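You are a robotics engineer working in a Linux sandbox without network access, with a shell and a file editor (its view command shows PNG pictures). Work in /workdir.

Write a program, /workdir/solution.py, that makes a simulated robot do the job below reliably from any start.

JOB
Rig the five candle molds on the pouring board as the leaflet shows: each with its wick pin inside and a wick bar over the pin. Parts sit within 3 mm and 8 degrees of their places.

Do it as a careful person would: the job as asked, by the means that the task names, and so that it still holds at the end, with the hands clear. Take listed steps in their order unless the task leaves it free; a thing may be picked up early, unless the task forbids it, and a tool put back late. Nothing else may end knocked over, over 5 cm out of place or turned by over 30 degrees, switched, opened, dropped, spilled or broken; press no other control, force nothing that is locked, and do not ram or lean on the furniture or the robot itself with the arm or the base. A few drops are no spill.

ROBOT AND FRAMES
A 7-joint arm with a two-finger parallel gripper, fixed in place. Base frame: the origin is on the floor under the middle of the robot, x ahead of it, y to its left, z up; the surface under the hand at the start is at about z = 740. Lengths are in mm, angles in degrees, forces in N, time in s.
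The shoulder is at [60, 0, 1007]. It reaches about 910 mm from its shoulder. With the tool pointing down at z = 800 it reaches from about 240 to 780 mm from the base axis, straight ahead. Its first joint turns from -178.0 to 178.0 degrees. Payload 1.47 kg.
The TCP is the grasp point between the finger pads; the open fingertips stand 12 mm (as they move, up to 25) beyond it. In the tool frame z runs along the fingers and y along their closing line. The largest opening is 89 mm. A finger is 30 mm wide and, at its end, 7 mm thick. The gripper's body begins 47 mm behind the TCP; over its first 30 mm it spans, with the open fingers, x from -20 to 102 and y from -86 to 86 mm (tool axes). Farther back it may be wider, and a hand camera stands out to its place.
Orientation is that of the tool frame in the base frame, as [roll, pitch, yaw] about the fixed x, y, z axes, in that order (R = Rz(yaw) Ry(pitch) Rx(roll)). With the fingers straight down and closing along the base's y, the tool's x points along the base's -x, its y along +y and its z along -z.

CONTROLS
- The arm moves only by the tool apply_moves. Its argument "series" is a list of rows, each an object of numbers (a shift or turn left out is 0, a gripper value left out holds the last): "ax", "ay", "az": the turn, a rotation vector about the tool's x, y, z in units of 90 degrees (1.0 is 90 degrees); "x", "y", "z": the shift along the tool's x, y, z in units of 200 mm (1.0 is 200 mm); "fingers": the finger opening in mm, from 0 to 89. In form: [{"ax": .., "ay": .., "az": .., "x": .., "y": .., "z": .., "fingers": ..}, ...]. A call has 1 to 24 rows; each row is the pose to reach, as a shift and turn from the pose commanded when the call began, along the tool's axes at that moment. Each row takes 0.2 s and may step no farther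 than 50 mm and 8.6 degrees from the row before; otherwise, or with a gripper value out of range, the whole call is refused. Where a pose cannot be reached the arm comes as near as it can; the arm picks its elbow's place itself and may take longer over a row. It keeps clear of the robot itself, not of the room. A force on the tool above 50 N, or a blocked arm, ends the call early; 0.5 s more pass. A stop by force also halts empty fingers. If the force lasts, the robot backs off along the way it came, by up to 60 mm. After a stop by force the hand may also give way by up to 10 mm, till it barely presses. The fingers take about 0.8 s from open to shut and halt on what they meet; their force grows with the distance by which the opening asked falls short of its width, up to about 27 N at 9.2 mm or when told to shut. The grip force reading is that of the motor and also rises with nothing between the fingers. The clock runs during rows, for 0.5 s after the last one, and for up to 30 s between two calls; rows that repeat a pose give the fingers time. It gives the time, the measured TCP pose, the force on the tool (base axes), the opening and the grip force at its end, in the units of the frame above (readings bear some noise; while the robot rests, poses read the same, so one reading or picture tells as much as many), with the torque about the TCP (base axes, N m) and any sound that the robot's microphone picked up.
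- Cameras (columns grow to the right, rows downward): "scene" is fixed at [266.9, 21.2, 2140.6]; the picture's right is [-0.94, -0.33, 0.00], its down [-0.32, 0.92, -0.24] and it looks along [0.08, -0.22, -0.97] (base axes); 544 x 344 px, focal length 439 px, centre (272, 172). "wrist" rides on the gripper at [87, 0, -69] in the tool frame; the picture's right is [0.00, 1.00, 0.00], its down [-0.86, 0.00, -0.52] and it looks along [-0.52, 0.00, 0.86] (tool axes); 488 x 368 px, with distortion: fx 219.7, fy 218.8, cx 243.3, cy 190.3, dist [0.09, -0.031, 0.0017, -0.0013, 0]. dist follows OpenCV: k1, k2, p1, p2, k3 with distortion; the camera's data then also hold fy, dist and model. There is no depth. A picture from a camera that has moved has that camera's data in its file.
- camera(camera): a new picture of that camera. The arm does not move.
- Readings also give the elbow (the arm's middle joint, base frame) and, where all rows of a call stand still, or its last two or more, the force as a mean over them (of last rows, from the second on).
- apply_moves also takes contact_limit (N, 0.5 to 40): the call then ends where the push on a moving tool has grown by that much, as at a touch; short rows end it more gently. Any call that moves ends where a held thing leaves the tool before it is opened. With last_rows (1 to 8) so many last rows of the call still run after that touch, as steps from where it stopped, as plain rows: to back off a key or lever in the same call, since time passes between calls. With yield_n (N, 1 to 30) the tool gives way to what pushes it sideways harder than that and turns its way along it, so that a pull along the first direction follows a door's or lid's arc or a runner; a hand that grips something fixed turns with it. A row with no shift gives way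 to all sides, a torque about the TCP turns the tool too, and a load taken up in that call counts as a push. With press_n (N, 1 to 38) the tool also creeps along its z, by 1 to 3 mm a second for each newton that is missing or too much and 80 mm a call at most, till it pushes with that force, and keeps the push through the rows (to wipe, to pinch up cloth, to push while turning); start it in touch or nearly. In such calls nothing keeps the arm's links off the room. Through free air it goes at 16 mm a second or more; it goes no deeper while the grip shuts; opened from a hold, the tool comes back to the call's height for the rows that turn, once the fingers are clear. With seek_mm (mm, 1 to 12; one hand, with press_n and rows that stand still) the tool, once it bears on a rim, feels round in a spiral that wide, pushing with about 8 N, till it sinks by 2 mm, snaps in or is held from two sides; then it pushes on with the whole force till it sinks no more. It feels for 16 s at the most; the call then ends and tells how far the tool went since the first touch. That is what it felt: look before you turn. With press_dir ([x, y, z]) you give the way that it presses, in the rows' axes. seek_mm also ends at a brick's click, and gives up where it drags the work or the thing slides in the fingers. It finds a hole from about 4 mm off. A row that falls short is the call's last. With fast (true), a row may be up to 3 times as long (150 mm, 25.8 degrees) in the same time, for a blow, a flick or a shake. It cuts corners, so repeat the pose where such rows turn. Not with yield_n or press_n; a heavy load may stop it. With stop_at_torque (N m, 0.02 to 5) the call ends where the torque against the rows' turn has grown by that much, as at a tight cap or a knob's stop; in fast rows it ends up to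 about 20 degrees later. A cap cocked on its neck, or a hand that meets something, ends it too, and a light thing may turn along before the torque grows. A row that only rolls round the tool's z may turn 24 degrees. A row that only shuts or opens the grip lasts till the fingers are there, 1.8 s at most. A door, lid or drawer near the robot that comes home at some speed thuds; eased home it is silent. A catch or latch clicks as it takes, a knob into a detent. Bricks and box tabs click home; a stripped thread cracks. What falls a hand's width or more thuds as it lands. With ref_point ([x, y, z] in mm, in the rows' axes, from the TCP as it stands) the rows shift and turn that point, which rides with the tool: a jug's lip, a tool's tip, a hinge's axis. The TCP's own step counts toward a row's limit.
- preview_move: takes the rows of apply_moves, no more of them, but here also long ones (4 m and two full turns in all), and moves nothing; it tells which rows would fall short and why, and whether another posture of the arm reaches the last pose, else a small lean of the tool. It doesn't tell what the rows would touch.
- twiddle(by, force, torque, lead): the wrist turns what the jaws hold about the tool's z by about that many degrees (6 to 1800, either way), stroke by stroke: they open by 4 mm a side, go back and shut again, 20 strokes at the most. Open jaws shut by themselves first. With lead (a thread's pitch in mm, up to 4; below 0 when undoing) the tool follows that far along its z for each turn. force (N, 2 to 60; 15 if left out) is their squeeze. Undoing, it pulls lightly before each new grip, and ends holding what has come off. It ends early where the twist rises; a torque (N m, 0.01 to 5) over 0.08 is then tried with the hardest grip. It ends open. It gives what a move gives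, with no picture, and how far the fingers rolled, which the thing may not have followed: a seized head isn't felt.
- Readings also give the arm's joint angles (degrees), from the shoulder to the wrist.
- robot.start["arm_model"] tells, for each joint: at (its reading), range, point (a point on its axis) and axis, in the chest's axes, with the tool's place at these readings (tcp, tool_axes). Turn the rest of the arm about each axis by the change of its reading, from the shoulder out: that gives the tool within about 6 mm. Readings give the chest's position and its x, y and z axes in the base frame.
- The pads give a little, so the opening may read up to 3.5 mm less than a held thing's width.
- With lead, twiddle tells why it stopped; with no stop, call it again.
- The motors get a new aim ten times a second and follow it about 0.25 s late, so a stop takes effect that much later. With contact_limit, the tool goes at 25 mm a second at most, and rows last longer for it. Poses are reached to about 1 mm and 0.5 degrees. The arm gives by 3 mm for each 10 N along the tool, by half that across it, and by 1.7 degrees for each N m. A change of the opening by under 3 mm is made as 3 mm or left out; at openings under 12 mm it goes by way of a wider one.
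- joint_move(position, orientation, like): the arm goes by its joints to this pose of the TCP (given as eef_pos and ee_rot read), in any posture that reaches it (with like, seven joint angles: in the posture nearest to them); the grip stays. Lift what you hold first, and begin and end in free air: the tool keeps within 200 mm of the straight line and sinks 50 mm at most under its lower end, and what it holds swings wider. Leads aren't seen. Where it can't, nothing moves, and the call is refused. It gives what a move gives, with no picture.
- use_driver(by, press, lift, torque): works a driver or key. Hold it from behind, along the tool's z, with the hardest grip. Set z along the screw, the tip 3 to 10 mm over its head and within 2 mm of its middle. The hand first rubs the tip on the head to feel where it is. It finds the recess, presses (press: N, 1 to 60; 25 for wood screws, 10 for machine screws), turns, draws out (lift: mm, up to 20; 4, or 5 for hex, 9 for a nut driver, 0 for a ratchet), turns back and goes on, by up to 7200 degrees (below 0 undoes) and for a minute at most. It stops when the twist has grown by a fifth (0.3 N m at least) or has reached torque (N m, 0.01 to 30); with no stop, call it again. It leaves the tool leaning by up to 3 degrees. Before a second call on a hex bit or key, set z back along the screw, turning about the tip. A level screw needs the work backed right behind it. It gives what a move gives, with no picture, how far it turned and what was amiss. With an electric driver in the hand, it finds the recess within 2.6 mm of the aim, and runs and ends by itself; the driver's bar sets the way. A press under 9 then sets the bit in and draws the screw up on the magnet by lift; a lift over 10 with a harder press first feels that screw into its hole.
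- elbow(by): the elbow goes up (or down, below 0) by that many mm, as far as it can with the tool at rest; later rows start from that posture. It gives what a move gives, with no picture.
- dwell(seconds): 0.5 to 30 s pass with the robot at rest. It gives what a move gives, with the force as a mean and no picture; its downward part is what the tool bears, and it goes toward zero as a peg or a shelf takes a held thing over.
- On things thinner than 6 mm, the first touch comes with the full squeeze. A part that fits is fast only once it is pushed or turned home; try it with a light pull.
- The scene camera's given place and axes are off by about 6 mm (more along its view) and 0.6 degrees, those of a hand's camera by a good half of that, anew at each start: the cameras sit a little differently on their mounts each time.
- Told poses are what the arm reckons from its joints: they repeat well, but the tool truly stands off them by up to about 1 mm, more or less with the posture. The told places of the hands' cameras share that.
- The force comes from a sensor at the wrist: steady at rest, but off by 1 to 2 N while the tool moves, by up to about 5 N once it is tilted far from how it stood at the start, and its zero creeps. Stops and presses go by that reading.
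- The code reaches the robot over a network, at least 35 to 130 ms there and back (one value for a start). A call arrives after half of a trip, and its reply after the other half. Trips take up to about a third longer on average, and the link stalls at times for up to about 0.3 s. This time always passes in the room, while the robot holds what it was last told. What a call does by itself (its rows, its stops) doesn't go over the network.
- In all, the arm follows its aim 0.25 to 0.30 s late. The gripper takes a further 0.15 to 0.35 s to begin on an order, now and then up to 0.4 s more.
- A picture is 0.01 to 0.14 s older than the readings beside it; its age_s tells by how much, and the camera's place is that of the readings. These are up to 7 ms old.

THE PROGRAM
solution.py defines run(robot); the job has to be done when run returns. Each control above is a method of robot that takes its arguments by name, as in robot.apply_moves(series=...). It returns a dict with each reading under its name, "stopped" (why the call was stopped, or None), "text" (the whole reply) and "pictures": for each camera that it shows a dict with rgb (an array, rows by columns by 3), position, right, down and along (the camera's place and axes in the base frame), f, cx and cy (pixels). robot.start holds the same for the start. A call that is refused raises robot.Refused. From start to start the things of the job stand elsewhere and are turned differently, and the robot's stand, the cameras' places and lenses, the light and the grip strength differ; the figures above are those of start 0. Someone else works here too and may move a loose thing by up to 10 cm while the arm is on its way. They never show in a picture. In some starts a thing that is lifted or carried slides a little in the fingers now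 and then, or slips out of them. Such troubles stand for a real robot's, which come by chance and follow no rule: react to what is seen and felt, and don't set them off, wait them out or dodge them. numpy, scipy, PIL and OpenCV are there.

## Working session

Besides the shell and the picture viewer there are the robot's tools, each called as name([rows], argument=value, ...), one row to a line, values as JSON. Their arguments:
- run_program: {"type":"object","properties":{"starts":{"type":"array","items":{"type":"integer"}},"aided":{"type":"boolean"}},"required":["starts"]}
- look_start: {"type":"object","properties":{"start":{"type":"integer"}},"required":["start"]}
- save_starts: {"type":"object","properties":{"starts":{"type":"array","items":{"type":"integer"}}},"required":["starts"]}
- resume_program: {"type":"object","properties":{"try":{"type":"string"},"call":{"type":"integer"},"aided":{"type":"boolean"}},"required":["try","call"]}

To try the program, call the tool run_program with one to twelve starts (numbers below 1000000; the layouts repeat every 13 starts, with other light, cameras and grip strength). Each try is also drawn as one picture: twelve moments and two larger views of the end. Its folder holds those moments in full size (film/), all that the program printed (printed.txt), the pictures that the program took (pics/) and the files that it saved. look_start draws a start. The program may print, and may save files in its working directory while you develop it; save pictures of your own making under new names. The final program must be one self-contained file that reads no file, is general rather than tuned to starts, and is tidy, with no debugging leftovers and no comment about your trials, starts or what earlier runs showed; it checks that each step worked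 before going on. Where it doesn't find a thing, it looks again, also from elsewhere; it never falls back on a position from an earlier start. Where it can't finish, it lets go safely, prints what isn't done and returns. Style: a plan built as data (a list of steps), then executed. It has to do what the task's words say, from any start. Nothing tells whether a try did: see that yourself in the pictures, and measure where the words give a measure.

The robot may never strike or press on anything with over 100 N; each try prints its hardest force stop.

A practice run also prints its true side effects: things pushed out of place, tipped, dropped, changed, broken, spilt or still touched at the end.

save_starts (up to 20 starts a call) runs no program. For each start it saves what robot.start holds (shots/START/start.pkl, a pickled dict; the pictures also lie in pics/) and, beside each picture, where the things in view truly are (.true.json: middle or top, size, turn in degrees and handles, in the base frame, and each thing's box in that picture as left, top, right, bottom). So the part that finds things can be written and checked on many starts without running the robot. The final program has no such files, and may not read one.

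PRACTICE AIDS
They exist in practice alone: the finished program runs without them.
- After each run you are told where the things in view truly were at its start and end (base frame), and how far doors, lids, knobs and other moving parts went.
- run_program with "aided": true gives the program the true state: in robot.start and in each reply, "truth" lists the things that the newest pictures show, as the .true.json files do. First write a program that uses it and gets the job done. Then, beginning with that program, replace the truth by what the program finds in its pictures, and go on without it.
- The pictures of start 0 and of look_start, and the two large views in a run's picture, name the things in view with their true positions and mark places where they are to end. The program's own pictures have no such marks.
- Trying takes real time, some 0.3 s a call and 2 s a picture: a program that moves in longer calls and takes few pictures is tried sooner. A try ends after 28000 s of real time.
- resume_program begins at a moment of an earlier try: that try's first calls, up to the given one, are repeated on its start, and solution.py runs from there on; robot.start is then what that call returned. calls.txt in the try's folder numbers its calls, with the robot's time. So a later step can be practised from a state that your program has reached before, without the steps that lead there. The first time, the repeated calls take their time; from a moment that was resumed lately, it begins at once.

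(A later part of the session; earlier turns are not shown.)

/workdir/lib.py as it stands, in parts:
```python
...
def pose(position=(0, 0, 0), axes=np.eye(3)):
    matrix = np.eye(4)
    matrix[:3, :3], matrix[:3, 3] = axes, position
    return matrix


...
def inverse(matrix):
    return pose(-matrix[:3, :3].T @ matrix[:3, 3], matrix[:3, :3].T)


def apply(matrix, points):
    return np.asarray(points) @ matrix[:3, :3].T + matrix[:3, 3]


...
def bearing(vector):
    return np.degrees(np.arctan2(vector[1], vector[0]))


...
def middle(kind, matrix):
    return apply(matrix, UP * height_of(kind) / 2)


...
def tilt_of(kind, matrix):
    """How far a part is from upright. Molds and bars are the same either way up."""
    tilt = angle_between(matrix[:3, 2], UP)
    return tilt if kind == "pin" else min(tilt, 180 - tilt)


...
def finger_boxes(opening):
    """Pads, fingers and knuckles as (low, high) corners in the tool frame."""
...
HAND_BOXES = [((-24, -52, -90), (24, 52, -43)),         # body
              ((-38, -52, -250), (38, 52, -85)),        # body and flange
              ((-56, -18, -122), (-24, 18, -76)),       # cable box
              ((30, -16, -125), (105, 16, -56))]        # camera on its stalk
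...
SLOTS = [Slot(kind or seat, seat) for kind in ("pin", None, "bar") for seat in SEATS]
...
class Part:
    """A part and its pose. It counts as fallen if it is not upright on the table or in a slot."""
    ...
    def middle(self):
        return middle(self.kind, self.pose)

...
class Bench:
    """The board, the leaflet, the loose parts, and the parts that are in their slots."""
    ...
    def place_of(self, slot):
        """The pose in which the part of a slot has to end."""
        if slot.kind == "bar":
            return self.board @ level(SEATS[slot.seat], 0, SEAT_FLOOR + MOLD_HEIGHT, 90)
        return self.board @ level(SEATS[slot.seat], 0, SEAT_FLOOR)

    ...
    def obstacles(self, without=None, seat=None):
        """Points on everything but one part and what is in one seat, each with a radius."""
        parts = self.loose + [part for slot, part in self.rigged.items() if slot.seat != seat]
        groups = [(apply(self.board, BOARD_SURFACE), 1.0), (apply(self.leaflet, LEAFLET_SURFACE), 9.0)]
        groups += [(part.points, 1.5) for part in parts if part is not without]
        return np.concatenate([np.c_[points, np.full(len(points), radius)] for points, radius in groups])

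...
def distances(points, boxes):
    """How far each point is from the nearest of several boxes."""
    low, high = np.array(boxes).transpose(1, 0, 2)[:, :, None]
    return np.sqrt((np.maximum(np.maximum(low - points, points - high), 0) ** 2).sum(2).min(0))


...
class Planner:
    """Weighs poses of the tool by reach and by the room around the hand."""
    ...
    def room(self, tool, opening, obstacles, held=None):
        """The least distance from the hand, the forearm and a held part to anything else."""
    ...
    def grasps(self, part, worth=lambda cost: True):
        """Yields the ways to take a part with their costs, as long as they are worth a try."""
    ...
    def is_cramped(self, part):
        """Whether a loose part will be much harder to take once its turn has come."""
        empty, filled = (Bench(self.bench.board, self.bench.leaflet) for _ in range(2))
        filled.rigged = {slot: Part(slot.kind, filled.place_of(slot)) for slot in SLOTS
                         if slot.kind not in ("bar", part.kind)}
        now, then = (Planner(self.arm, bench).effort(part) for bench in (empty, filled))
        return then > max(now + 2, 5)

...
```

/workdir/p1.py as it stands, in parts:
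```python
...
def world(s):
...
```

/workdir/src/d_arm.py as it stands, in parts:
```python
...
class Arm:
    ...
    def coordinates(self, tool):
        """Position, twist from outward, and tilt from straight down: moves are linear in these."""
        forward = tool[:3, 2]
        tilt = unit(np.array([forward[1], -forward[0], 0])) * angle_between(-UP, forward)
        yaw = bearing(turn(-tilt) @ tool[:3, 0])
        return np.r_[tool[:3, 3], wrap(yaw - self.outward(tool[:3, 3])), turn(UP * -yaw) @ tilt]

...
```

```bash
                    np.linalg.norm(eye - other) > 70 for *_, other in chosen):
                chosen.append((twist, tool, eye))
        return [tool for _, tool, _ in sorted(chosen[:4], key=lambda view: view[0])]

    def route(self, target, opening, held=None, into_slot=False):
        """Waypoints of a clear way from where the tool is to a pose in free air.

        The way to a slot runs beside the board, if it can, rather than over the finished work.
        """
        obstacles, start, ways = self.bench.obstacles(), self.arm.tool, []
        if into_slot:
            side = np.sign(apply(inverse(self.bench.board), start[:3, 3])[1])
            ways.append([shifted(target, 100 * side * self.bench.board[:3, 1]), target])
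        ways.append([target])
        halfway = (self.arm.coordinates(start) + self.arm.coordinates(target)) / 2
        inward = -heading(self.arm.outward(halfway[:3]))
        for back, up in ((0, 40), (70, 0), (70, 60), (150, 60), (220, 120), (-70, 60)):
            shift = np.r_[back * inward + up * UP, np.zeros(4)]
            ways.append([self.arm.from_coordinates(halfway + shift), target])
            ways.append([shifted(start, shift[:3]), shifted(target, shift[:3]), target])
        needed = min(12, *(self.room(end, opening, obstacles, held) - 1 for end in (start, target)))
        for way in ways:
            if all(2 < self.arm.posture(tool).spare < 465
                   and self.room(tool, opening, obstacles, held) > needed
                   for tool in self.arm.through(way, 25.0)):
                return way
        raise Trouble("there is no clear way")
E
cat > src/g_job.py <<'E'

# ------------------------------------------------------------------------------------------------
# The job
# ------------------------------------------------------------------------------------------------

BOARD_VIEWS = [(-90, 0), (-90, -25), (0, 0), (0, 25), (90, 0), (90, 25)]        # twist, lean
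TABLE_PLACES = [(-300, 170), (0, 170), (300, 170), (300, -60), (0, -60), (-300, -60)]
NUDGES = [(0, 0), (0, 0), (1.5, 0), (-1.5, 0), (0, 1.5), (0, -1.5)]


class Job:
    """The things that the robot can do, and what it has learnt so far."""

    def __init__(self, robot):
        self.robot, self.arm = robot, Arm(robot)
        self.bench = self.planner = None
        self.part = self.grasp = None       # what is in the hand
        self.doubts = []                    # places at which things may not be as listed
        self.cramped = []                   # parts that have to be moved before the rigging
        self.upset = self.inspected = False

    # ---- Looking

    def survey(self):
        """Finds the board, the leaflet and the parts, and learns how the hand's camera sits."""
        arm = self.arm
        arm.mount = np.eye(4)
        scene = View(self.robot.camera(camera="scene")["pictures"]["scene"])
        board = guess_board(scene, arm.shoulder, 900, 6)[1]
        first = arm.viewpoint(board[:3, 3], 360, 0, 10, 10)
        arm.unwind(first)
        arm.move(first, opening=0)
        views = [arm.look()]
        guess = guess_board(views[0], board[:3, 3], 350, 3)[1]
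        fit = max((fit_board(views[0], guess @ level(0, 0, 0, yaw)) for yaw in (0, 180)),
                  key=lambda fit: fit.support)
        if fit.support < 0.3:
            arm.unwind(level(0, 0, 0, 50) @ arm.rest_pose(TABLE_ABOUT + 100))
            raise Trouble("the board is not in view")
        board = fit.pose
        tools = [arm.viewpoint(board[:3, 3] + UP * 30, 230, *angles, 20) for angles in BOARD_VIEWS]
        tools += [arm.viewpoint(apply(board, [x, y, 0]), 330, 0, 20, 20) for x, y in TABLE_PLACES]
        for tool in tools:
            if arm.is_wound(60):
                arm.move(rest := arm.rest_pose(board[2, 3]))
                arm.unwind(rest)
            arm.move(tool)
            views.append(arm.look())
        fits = [(view, fit_board(view, board)) for view in views]
        fits = [(view, fit.pose) for view, fit in fits if fit.support > 0.45 and fit.seen > 0.3]
        if len(fits) < 4:
            raise Trouble("the board does not show clearly")
        arm.mount, board = calibrate(*zip(*fits))
        for view in views:
            view.camera = view.told @ arm.mount
        leaflet = find_leaflet(views[-3:], board)
        if leaflet is None:
            raise Trouble("the leaflet is not in view")
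        self.bench = Bench(board, leaflet)
        self.planner = Planner(arm, self.bench)
        for view in views[-6:]:
            self.bench.note(view, 1.0)
        self.doubts = [board[:3, 3]] if self.bench.missing else []
        self.cramped = [part for part in self.bench.loose
                        if part.kind != "pin" and self.planner.is_cramped(part)]

    def look_around(self, point):
        """Looks at a place from several sides and brings the lists of parts up to date."""
        views, centre = [], np.r_[point[:2], self.bench.table + 20]
        for tool in self.planner.viewpoints(centre):
            with suppress(Trouble):
                self.travel(tool, 0)
                views.append(self.arm.look())
        return self.bench.review(views, centre) if views else []

    def take_stock(self):
        """Looks at a doubtful place, and on over the whole table while a part is missing."""
        bench, seen = self.bench, []
        places = [self.doubts.pop()] + [apply(bench.board, [x, y, 0]) for x, y in TABLE_PLACES]
        while places and len(seen) < 14:
            seen.append(places.pop(0))
            leads = self.look_around(seen[-1])
            if bench.fallen or not bench.missing:
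                return
            places[:0] = [lead for lead in leads
                          if min(np.linalg.norm((lead - place)[:2]) for place in seen) > 70]

    def inspect(self):
        """Looks over the finished board."""
        self.inspected = True
        self.doubts += [apply(self.bench.board, [x, 0, 0]) for x in (90, -90)]

    # ---- Handling

    def travel(self, target, opening=None, into_slot=False):
        """Goes to a pose in free air, unwinding the arm on the way if it needs that."""
        arm, held = self.arm, self.part and carried(self.part.kind, self.grasp)
        width = max(opening or 0, arm.opening)
        if arm.is_wound(100 if self.part else 45):
            rest = arm.rest_pose(self.bench.table)
            arm.move(*self.planner.route(rest, width, held))
            arm.unwind(rest)
        arm.move(*self.planner.route(target, width, held, into_slot), opening=opening)

    def choose(self, parts, slot=None):
        """The part that is easiest to take, and its grasp."""
        options = [(*self.planner.best_grasp(part, slot), part) for part in parts]
        _, grasp, part = min(options, key=lambda option: option[0], default=(0, None, None))
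        return part, grasp

    def confirm(self, part, grasp):
        """Looks at a standing part from above, and returns it as it truly stands."""
        self.travel(self.planner.raised(part.pose @ grasp.grip), 70)
        view, bench = self.arm.look(), self.bench
        self.doubts += [gone.middle for gone in bench.check([view]) if gone in bench.rigged.values()]
        bench.forget(part)
        bench.note(view)
        for found in bench.loose:
            if found.kind == part.kind and found.overlaps(part):
                if part.kind != "bar" or hole_shows(view, found.pose):
                    return found
                bench.forget(found)
        raise Trouble(f"the {part.kind} is not as it was seen")

    def fit_in_fingers(self, part, yaws=(0,)):
        view = self.arm.look()
        free = view.free if part.kind == "pin" else view.whole
        return max((fit_standing(view, part.kind, part.pose @ level(0, 0, 0, yaw), free)
                    for yaw in yaws), key=lambda fit: fit.support)

    def pick(self, part, grasp, slot=None):
        """Takes a part and lifts it."""
        arm, upright = self.arm, not part.fallen
        if upright and part in self.bench.loose:
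            part, grasp = self.choose([self.confirm(part, grasp)], slot)
        if grasp is None:
            raise Trouble(f"the {part.kind} can't be taken")
        tool = part.pose @ grasp.grip
        self.travel(self.planner.raised(tool), grasp.opening)
        if arm.feel(tool, 8, 6) > 3:
            raise Trouble(f"the hand met something above the {part.kind}")
        if upright and (fit := self.fit_in_fingers(part)).support < 0.3 < fit.seen:
            self.bench.forget(part)
            raise Trouble(f"the {part.kind} is not between the fingers")
        arm.grip(0)
        self.bench.forget(part)
        if arm.opening < 0.4 * grasp.width or arm.opening > grasp.width + 6:
            raise Trouble(f"the fingers did not close on the {part.kind}")
        if upright:
            fit = self.fit_in_fingers(part, (0,) if grasp.snug else range(-45, 46, 5))
            part.pose = fit.pose if fit.support > 0.4 else part.pose
        self.part = part
        self.grasp = grasp._replace(grip=inverse(part.pose) @ arm.tool, width=arm.opening)
        arm.move(self.planner.raised(arm.tool, carried(part.kind, self.grasp)), step=20)

    def is_holding(self):
        return self.part is not None and self.arm.opening > max(self.grasp.width / 2, 2)

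    def watch(self):
        """Looks how the upright part sits in the fingers now, and returns its pose."""
        arm = self.arm
        if not self.is_holding():
            raise Trouble(f"the {self.part.kind} slipped out")
        view, expected = arm.look(), arm.tool @ inverse(self.grasp.grip)
        fit = fit_held(view, self.part.kind, expected)
        slid = np.linalg.norm(view.project(fit.pose[:3, 3]) - view.project(expected[:3, 3]))
        if fit.support > 0.45 and slid > 0.7:
            self.grasp = self.grasp._replace(grip=inverse(fit.pose) @ arm.tool)
        return arm.tool @ inverse(self.grasp.grip)

    def lower(self, goal, floor, most):
        """Lowers the held part until it bears, at most so far past its goal. Returns the shortfall."""
        tool = goal @ self.grasp.grip
        depth = min(most, lowest(tool, self.arm.opening) - floor - 1.2)
        return self.arm.feel(shifted(tool, -UP * depth), 1.2, 4) - depth

    def release(self):
        """Opens the fingers a little, rises, and opens them wide."""
        arm = self.arm
        narrow = self.part is not None and self.part.kind == "bar"
        self.part = self.grasp = None
        arm.grip(arm.opening + RELEASE + (-2 if narrow else 2))
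        arm.move(self.planner.raised(arm.tool), step=15)
        arm.move(shifted(arm.tool, UP * 25), opening=70)

    def put_in(self, slot, goal):
        """Puts the held part in its slot and checks that it sits there."""
        arm, bench, kind = self.arm, self.bench, slot.kind
        gap = {"bar": 28, "pin": 11}.get(kind, 15)
        self.travel(self.planner.raised(goal @ self.grasp.grip, carried(kind, self.grasp)), None, True)
        self.watch()
        for nudge in NUDGES:
            aim = shifted(goal, (*nudge, 0))
            arm.feel(shifted(aim @ self.grasp.grip, UP * gap), 8, 5)
            self.watch()
            arm.move(shifted(aim @ self.grasp.grip, UP * gap), step=10)
            self.lower(aim, goal[2, 3], 3)
            height = self.watch()[2, 3] - goal[2, 3]
            if height < 3.8:
                break
            arm.move(shifted(arm.tool, UP * max(gap - height, 4)), step=10)
        else:
            raise Trouble(f"the {kind} does not go in")
        self.release()
        bench.rigged[slot] = Part(kind, goal)
        self.inspected = False
        self.doubts += [part.middle for part in bench.check([arm.look()])]

    def set_down(self):
        """Sets the held part down on a free spot, upright if the grasp allows that."""
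        arm, bench, part = self.arm, self.bench, self.part
        goal = self.planner.spot_goal(part, self.grasp, self.planner.spots(part))[1]
        if goal is None:
            raise Trouble(f"there is no free spot for the {part.kind}")
        self.travel(self.planner.raised(goal @ self.grasp.grip, carried(part.kind, self.grasp)))
        if not part.fallen:
            self.watch()
        if arm.feel(shifted(goal @ self.grasp.grip, UP * 10), 8, 5) < 2:
            self.lower(goal, bench.table, 10)
        self.release()
        if part.fallen:
            self.doubts.append(goal[:3, 3])
        else:
            bench.loose.append(Part(part.kind, level(*goal[:2, 3], bench.table, bearing(goal[:3, 0]))))

    # ---- Steps

    def rig(self, slot):
        """Brings a part to a slot; by way of a free spot if one grasp won't do."""
        parts = [part for part in self.bench.loose if part.kind == slot.kind]
        if not parts:
            raise Trouble(f"no {slot.kind} was found")
        part, grasp = self.choose(parts, slot)
        if grasp is None:
            self.clear_around(part)
            return
        self.pick(part, grasp, slot)
        cost, goal = self.planner.slot_goal(self.part, self.grasp, slot)
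        if self.grasp.snug and cost < REGRASP_COST + 8:
            self.put_in(slot, goal)
        else:
            self.set_down()

    def move_aside(self, part):
        """Brings a part to a free spot. Tells whether it could be taken."""
        grasp = self.planner.best_grasp(part)[1]
        if grasp is not None:
            if part.fallen or part not in self.bench.loose:
                self.doubts.append(part.middle)
            self.pick(part, grasp)
            self.set_down()
        return grasp is not None

    def clear_around(self, part):
        """Takes away the nearest thing that keeps the hand from a part."""
        bench = self.bench
        others = [other for other in bench.loose if other is not part]
        others += [other for slot, other in bench.rigged.items() if not bench.is_covered(slot)]
        gaps = [np.linalg.norm(other.points[:, None, :2] - part.points[:, :2], axis=2).min()
                for other in others]
        if not any(self.move_aside(others[k]) for k in np.argsort(gaps) if gaps[k] < 70):
            raise Trouble(f"the {part.kind} can't be taken")

    def make_room(self):
        """Moves a part out of the way that the rigged board would block."""
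        wanted = self.cramped.pop()
        for part in self.bench.loose:
            if part.kind == wanted.kind and part.overlaps(wanted):
                self.move_aside(part)
                return

    def set_upright(self):
        """Picks up a fallen part, the uppermost first."""
        fallen = sorted(self.bench.fallen, key=lambda part: -part.middle[2])
        if not any(self.move_aside(part) for part in fallen):
            self.clear_around(fallen[0])

    def free_hand(self):
        """After a trouble: sets down what is still held, and brings the hand up."""
        self.arm.pause(1.5)
        if self.is_holding():
            held = carried(self.part.kind, self.grasp)
            self.arm.move(self.planner.raised(self.arm.tool, held), step=15)
            self.set_down()
        elif lowest(self.arm.tool, self.arm.opening) < self.bench.table + CARRY - 5:
            self.release()
        self.part, self.upset = None, False

    def attempt(self, step):
        """Does a step, and notes where it went wrong if it does."""
        try:
            step.act()
        except (Trouble, self.robot.Refused) as trouble:
            print(f"{step.name}: {trouble}")
            if self.bench is not None:
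                self.upset = True
                self.doubts.append(self.arm.tool[:3, 3])

    def withdraw(self):
        """Lets go of anything, on whatever is beneath it, and takes the hand away."""
        if self.bench is None:
            return
        with suppress(Trouble, self.robot.Refused):
            if self.is_holding():
                above = lowest(self.arm.tool, self.arm.opening) - self.bench.table
                self.arm.feel(shifted(self.arm.tool, -UP * (above - TIP_GAP)), 5, 4)
                self.release()
            self.travel(self.arm.rest_pose(self.bench.table), 80)


# A step is due while its test says so, and is tried only so many times.
Step = namedtuple("Step", "name is_due act tries")


def build_plan(job):
    """The steps of the job. The first one that is due is always done next."""
    def is_open(slot):
        return job.bench.is_open(slot)

    return [
        Step("find the board", lambda: job.bench is None, job.survey, 4),
        Step("free the hand", lambda: job.upset, job.free_hand, 25),
        Step("take stock", lambda: job.doubts, job.take_stock, 50),
        Step("pick up a fallen part", lambda: job.bench.fallen, job.set_upright, 16),
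        Step("make room", lambda: job.cramped, job.make_room, 6),
        *[Step(f"{slot.kind} in the {slot.seat} seat", partial(is_open, slot),
               partial(job.rig, slot), 6) for slot in SLOTS],
        Step("inspect", lambda: not job.inspected, job.inspect, 4),
    ]


def run(robot):
    job = Job(robot)
    plan, tried = build_plan(job), Counter()
    while step := next((step for step in (plan if job.bench else plan[:1])
                        if tried[step.name] < step.tries and step.is_due()), None):
        tried[step.name] += 1
        job.attempt(step)
    job.withdraw()
    undone = [slot for slot in SLOTS if job.bench is None or slot not in job.bench.rigged]
    for slot in undone:
        print(f"Not done: {slot.kind} in the {slot.seat} seat.")
    if not undone:
        print("All five molds are rigged.")
E
python3 - <<'E'
p='/workdir/src/a_geom.py'; s=open(p).read()
s=s.replace('from functools import','from contextlib import suppress\nfrom functools import'); open(p,'w').write(s)
p='/workdir/src/c_find.py'; s=open(p).read()
s=s.replace(', boards[0] @ twist_pose(values[6:]), np.median(abs(misses(values)))',', boards[0] @ twist_pose(values[6:])').replace('return found\n\n\n\n','return found\n\n\n'); open(p,'w').write(s)
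E
sh build.sh
python3 - <<'E'
s=open('/workdir/p1.py').read()
a=s.index("if __name__")
s=s[:a]+'''if __name__=='__main__':
  for s in map(int,sys.argv[1:]) if sys.argv[1:] else range(12):
    arm,B=world(s); P=Planner(arm,B); out=[]; t=time.time()
    for p in [p for p in B.loose if p.kind!='pin' and P.is_cramped(p)]:
        cost,g=P.best_grasp(p); q=apply(inverse(B.board),p.pose[:3,3]); out.append(f'MOVE {p.kind}@{q[0]:.0f},{q[1]:.0f} c{cost:.0f}')
        p.pose=P.spot_goal(p,g,P.spots(p))[1]
    for st in SLOTS:
        c=[(P.best_grasp(p,st),p) for p in B.loose if p.kind==st.kind]
        (cost,g),p=min(c,key=lambda x:x[0][0])
        q=apply(inverse(B.board),p.pose[:3,3])
        if cost>6:
            if g is None: out.append(f'{st.kind}@{q[0]:.0f},{q[1]:.0f} NONE')
            else:
                tool=p.pose@g.grip; co=arm.coordinates(tool)
                out.append(f'{st.kind}@{q[0]:.0f},{q[1]:.0f} c{cost:.0f}/{P.slot_goal(p,g,st)[0]:.0f} tw{co[3]:.0f} ln{-co[5]:.0f} w{g.width:.0f} {"" if g.snug else "askew"} room{P.room(tool,g.opening,B.obstacles(p)):.0f} sp{arm.posture(tool).spare:.0f}')
        B.loose.remove(p); p.pose=B.place_of(st); B.rigged[st]=p
    print(s,round(time.time()-t),'s',' | '.join(out))
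'''
open('/workdir/p1.py','w').write(s)
E
timeout 550 python3 p1.py
```

```text
0 10 s 
1 12 s bar@-300,-169 c7/0 tw32 ln40 w15  room49 sp16
2 10 s 
3 14 s bar@-2,-93 c8/0 tw-1 ln-0 w15  room4 sp46
4 32 s MOVE bar@-192,-108 c7 | bar@28,75 c15/0 tw-68 ln40 w12  room5 sp260
5 14 s bar@-47,-97 c9/0 tw-53 ln10 w15  room3 sp50
6 10 s 
7 10 s round@264,-200 c15/1 tw-44 ln50 w48  room6 sp10 | bar@77,-100 c21/0 tw39 ln10 w35 askew room7 sp49
8 18 s MOVE bar@-80,89 c4
9 9 s diamond@367,-111 c19/inf tw-12 ln40 w41  room50 sp26
10 19 s oval@241,-89 c20/inf tw-5 ln20 w55 askew room38 sp39 | bar@-16,-96 c14/1 tw16 ln10 w67  room2 sp36
11 16 s bar@-97,-98 c20/0 tw22 ln10 w22 askew room8 sp83
```

```bash
cd /workdir && cat > p3.py <<'E'
from p1 import *
for s,xy in ((3,(-2,-93)),(5,(-47,-97)),(7,(77,-100)),(10,(-16,-96)),(11,(-97,-98)),(4,(28,75))):
    arm,B=world(s)
    p=min(B.loose,key=lambda p:np.linalg.norm(apply(inverse(B.board),p.pose[:3,3])[:2]-xy))
    print(s,xy,'yaw',round(bearing((inverse(B.board)@p.pose)[:3,0])),'leaflet',apply(inverse(B.board),B.leaflet[:3,3]).round())
    for name in('empty','filled'):
        b=Bench(B.board,B.leaflet)
        if name=='filled': b.rigged={sl:Part(sl.kind,b.place_of(sl)) for sl in SLOTS if sl.kind!='bar'}
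        P=Planner(arm,b); G=sorted(P.grasps(p,lambda c:c<20),key=lambda x:x[0])[:2]
        for c,g in G:
            tool=p.pose@g.grip; co=arm.coordinates(tool); O=b.obstacles(p); loc=apply(inverse(tool),O[:,:3])
            d=distances(loc,finger_boxes(g.opening)+HAND_BOXES)-O[:,3]; k=d.argmin()
            print('  ',name,f'c{c:.1f} tw{co[3]:.0f} ln{-co[5]:.0f} w{g.width:.0f} o{g.opening:.0f} snug{g.snug} room{P.room(tool,g.opening,O):.0f} hand{d[k]:.0f} at board',apply(inverse(b.board),O[k,:3]).round(),'tool',loc[k].round())
E
python3 p3.py
```

```text
3 (-2, -93) yaw 87 leaflet [ -25. -153.    0.]
   empty c0.3 tw-1 ln10 w15 o37 snugTrue room13 hand13 at board [   5. -203.   93.] tool [122. -12. -42.]
   empty c1.4 tw-1 ln20 w15 o37 snugTrue room17 hand17 at board [-30. -55.  18.] tool [-34.  30.   2.]
   filled c2.5 tw-1 ln10 w15 o37 snugTrue room8 hand8 at board [  8. -23.  86.] tool [-57.  -7. -66.]
   filled c4.5 tw-1 ln10 w15 o37 snugTrue room6 hand6 at board [  0.  -2. 109.] tool [-64.   3. -91.]
5 (-47, -97) yaw -148 leaflet [   2. -156.    0.]
   empty c2.8 tw-52 ln10 w15 o37 snugTrue room9 hand9 at board [-60. -55.  18.] tool [-20.  42.   9.]
   empty c3.0 tw-52 ln10 w15 o37 snugTrue room12 hand12 at board [ -30. -184.   53.] tool [ 22. -84. -19.]
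   filled c2.8 tw-52 ln10 w15 o37 snugTrue room9 hand9 at board [-60. -55.  18.] tool [-20.  42.   9.]
   filled c3.2 tw-52 ln10 w15 o37 snugTrue room11 hand11 at board [-74. -20.  86.] tool [-20.  79. -60.]
7 (77, -100) yaw -81 leaflet [  -1. -156.    0.]
   empty c0.8 tw9 ln10 w15 o37 snugTrue room14 hand14 at board [108. -55.  18.] tool [-30. -38.   7.]
   empty c1.4 tw9 ln20 w15 o37 snugTrue room21 hand21 at board [108. -55.  18.] tool [-37. -38.   1.]
   filled c2.3 tw9 ln10 w15 o37 snugTrue room8 hand8 at board [  73. -205.   93.] tool [115.  21. -43.]
   filled c3.0 tw9 ln10 w15 o37 snugTrue room8 hand8 at board [ 70. -22.  86.] tool [-56.  -5. -66.]
10 (-16, -96) yaw 16 leaflet [ -40. -156.    0.]
   empty c5.0 tw16 ln20 w67 o88 snugTrue room16 hand16 at board [ 36. -55.  18.] tool [-32. -61.  -3.]
   empty c6.2 tw16 ln10 w67 o88 snugTrue room8 hand8 at board [  -8. -205.   93.] tool [119.  23. -48.]
   filled c6.5 tw16 ln10 w67 o88 snugTrue room8 hand8 at board [-13. -17.  86.] tool [-61. -25. -73.]
   filled c9.5 tw16 ln20 w67 o88 snugTrue room5 hand5 at board [  4. -29.  86.] tool [-41. -38. -79.]
11 (-97, -98) yaw 95 leaflet [  -4. -156.    0.]
   empty c0.8 tw7 ln10 w15 o37 snugTrue room14 hand14 at board [-66. -55.  18.] tool [-31. -35.   7.]
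   empty c1.3 tw7 ln10 w15 o37 snugTrue room10 hand10 at board [-109. -205.   93.] tool [117.  21. -43.]
   filled c1.5 tw7 ln10 w15 o37 snugTrue room10 hand10 at board [-86. -20.  86.] tool [-63. -18. -68.]
   filled c3.0 tw7 ln10 w15 o37 snugTrue room8 hand8 at board [-92. -19.  86.] tool [-56. -12. -66.]
4 (28, 75) yaw -155 leaflet [  -7. -156.    0.]
   empty c13.2 tw-68 ln20 w12 o24 snugTrue room4 hand4 at board [42. 55. 18.] tool [ 18. -24.  21.]
   empty c13.8 tw-68 ln10 w12 o24 snugTrue room3 hand3 at board [48. 55. 18.] tool [ 15. -26.  15.]
   filled c13.7 tw-68 ln20 w12 o24 snugTrue room4 hand4 at board [75. 23. 64.] tool [ 19. -66. -28.]
   filled c14.5 tw112 ln-20 w12 o24 snugTrue room4 hand4 at board [75. 23. 64.] tool [-19.  66. -28.]
```

```bash
cd /workdir && python3 - <<'E'
p='/workdir/src/f_plan.py'; s=open(p).read()
s=s.replace('''if slot.kind not in ("bar", part.kind)}''','''if slot.kind != "bar" or part.kind == "bar"}''')
open(p,'w').write(s)
E
cat > src/z_dev.py <<'E'


# ---- development only ----
import pickle as _pickle, sys as _sys, random as _random, time as _time, traceback as _tb
INJECT = 0.0
_LOG, _TEXT, _JOB, _N, _S = [], [], [None], [0], dict(count=None, part=None, rnd=None)
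def log(*a):
    _TEXT.append(f"[{_N[0]}] " + " ".join(str(x) for x in a))
def _b(p):
    return apply(inverse(_JOB[0].bench.board), p).round().astype(int).tolist()
def print(*a): log("PRINT", *a)
class _Robot:
    def __init__(self, robot): self._r, self.start, self.Refused, self.last = robot, robot.start, robot.Refused, robot.start
    def __getattr__(self, name):
        f = getattr(self._r, name)
        def call(**k):
            job = _JOB[0]
            if name == "apply_moves" and job.part is not None and INJECT:
                rnd = _S["rnd"] = _S["rnd"] or _random.Random(int(abs(job.bench.board[0, 3]) * 1e4))
                if _S["part"] is not job.part:
                    _S["part"] = job.part
                    _S["count"] = (rnd.randint(3, 18) if rnd.random() < .8 else rnd.randint(18, 40)) if rnd.random() < INJECT else None
                if _S["count"] is not None:
                    rows = k["series"]
                    if _S["count"] < len(rows):
                        c = _S["count"]; _S["count"] = None
                        rows = (rows + [rows[-1]] * 3)[:min(c + 3, 24)]
                        f(**{**k, "series": [dict(r, fingers=min(job.arm.opening + 7, 89)) if i >= c else r for i, r in enumerate(rows)]})
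                        r = f(series=[dict(fingers=0.0)] * 2); _N[0] += 2; self.last = r
                        log("INJECT", job.part.kind, _b(np.array(r["eef_pos"])))
                        return dict(r, stopped="injected: the held thing left the tool")
                    _S["count"] -= len(rows)
            r = f(**k); _N[0] += 1
            if "eef_pos" in r:
                self.last = r
                if r["stopped"] and "as was asked" not in str(r["stopped"]): log("  !", r["stopped"][:70], "width", r["gripper_width"], r["ft_force"])
            if name == "joint_move": log("  unwound", np.round(r["joint angles"]), r["stopped"], r["time"])
            if name == "camera" and k["camera"] == "wrist":
                fr = _sys._getframe(2); names = []
                while fr and len(names) < 2: names.append(fr.f_code.co_name); fr = fr.f_back
                _LOG.append(dict(n=_N[0], pic=r["pictures"]["wrist"], truth=r.get("truth"), tool=job.arm.tool, opening=job.arm.opening, mount=job.arm.mount, name="<".join(names),
                                 board=job.bench and job.bench.board, leaflet=job.bench and job.bench.leaflet, reading={a: b for a, b in self.last.items() if a not in ("pictures", "truth", "arm_model")},
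                                 kind=job.part and job.part.kind, grip=job.grasp.grip if job.part else None,
                                 loose=job.bench and [(p.kind, p.pose, p.fallen) for p in job.bench.loose], rigged=job.bench and [(tuple(s), p.pose) for s, p in job.bench.rigged.items()]))
            return r
        return call
def _wrap(cls, name, before=None, after=None):
    f = getattr(cls, name)
    def g(self, *a, **k):
        if before: before(self, *a, **k)
        r = f(self, *a, **k)
        if after: after(r, self, *a, **k)
        return r
    setattr(cls, name, g)
def _p(p): return f"{p.kind}@{_b(p.middle)}" + (f" tilt{tilt_of(p.kind, p.pose):.0f}" if p.fallen else "")
_wrap(Job, "__init__", lambda s, r: _JOB.__setitem__(0, s))
_wrap(Job, "attempt", lambda s, st: log("STEP", st.name))
_wrap(Job, "survey", None, lambda r, s: log("survey", s.bench.board[:3, 3].round(1), len(s.bench.loose), s.bench.missing, [_p(p) for p in s.cramped]))
_wrap(Job, "pick", lambda s, p, g, sl=None: log(" pick", _p(p), s.arm.coordinates(p.pose @ g.grip)[3:].round(), round(g.width), g.snug), lambda r, s, *a: log("  closed", s.grasp.width))
_wrap(Job, "look_around", lambda s, p: log(" around", _b(p)), lambda r, s, p: log("  missing", s.bench.missing, "fallen", [_p(q) for q in s.bench.fallen], "rigged", len(s.bench.rigged), "leads", [_b(q) for q in r]))
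_wrap(Job, "lower", None, lambda r, s, *a: log("  lower", round(r, 1), s.arm.coordinates(s.arm.tool)[3:].round(), s.arm.reading["ft_force"]))
_wrap(Bench, "search", None, lambda r, s, v, k: log("  search", k, len(v), round(r[1], 2), _b(middle(k, r[0])), round(tilt_of(k, r[0]))))
_wrap(Bench, "check", None, lambda r, s, v: r and log("  gone", [_p(p) for p in r]))
_fh = fit_held
def fit_held(view, kind, expected):
    f = _fh(view, kind, expected); d = (f.pose - expected)[:3, 3]
    if f.support < .55 or abs(d).max() > 2.5: log("  held", round(f.support, 2), d.round(1))
    return f
_run = run
def run(robot):
    try:
        _run(_Robot(robot))
    finally:
        open("log.txt", "w").write("\n".join(_TEXT) + "\n")
        for e in _LOG: e["pic"] = {k: v for k, v in e["pic"].items() if k != "rgb"}
        _pickle.dump(_LOG, open("log.pkl", "wb"))
        _sys.stdout.write("\n".join(t[:110] for t in _TEXT if "PRINT" in t or "INJECT" in t)[-700:] + "\n")
E
cat > build.sh <<'E'
cd /workdir; cat src/a_*.py src/b_*.py src/c_find.py src/c_loc.py src/[d-g]_*.py > lib.py; cat lib.py src/z_dev.py | sed "s/^INJECT = 0.0/INJECT = ${1:-0.0}/" > solution.py; python3 -m pyflakes lib.py 2>/dev/null || python3 -c "import solution"
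E
sh build.sh 0.3; timeout 500 python3 p1.py 3 4 5 7 10 11
```

```text
3 12 s MOVE bar@-2,-93 c3
4 31 s MOVE bar@-192,-108 c7 | bar@28,75 c15/0 tw-68 ln40 w12  room5 sp260
5 12 s MOVE bar@-47,-97 c5
7 11 s MOVE bar@77,-100 c3 | round@264,-200 c15/1 tw-44 ln50 w48  room6 sp10
10 13 s MOVE bar@-16,-96 c7 | oval@241,-89 c20/inf tw-5 ln20 w55 askew room38 sp39
11 10 s MOVE bar@-97,-98 c3
```

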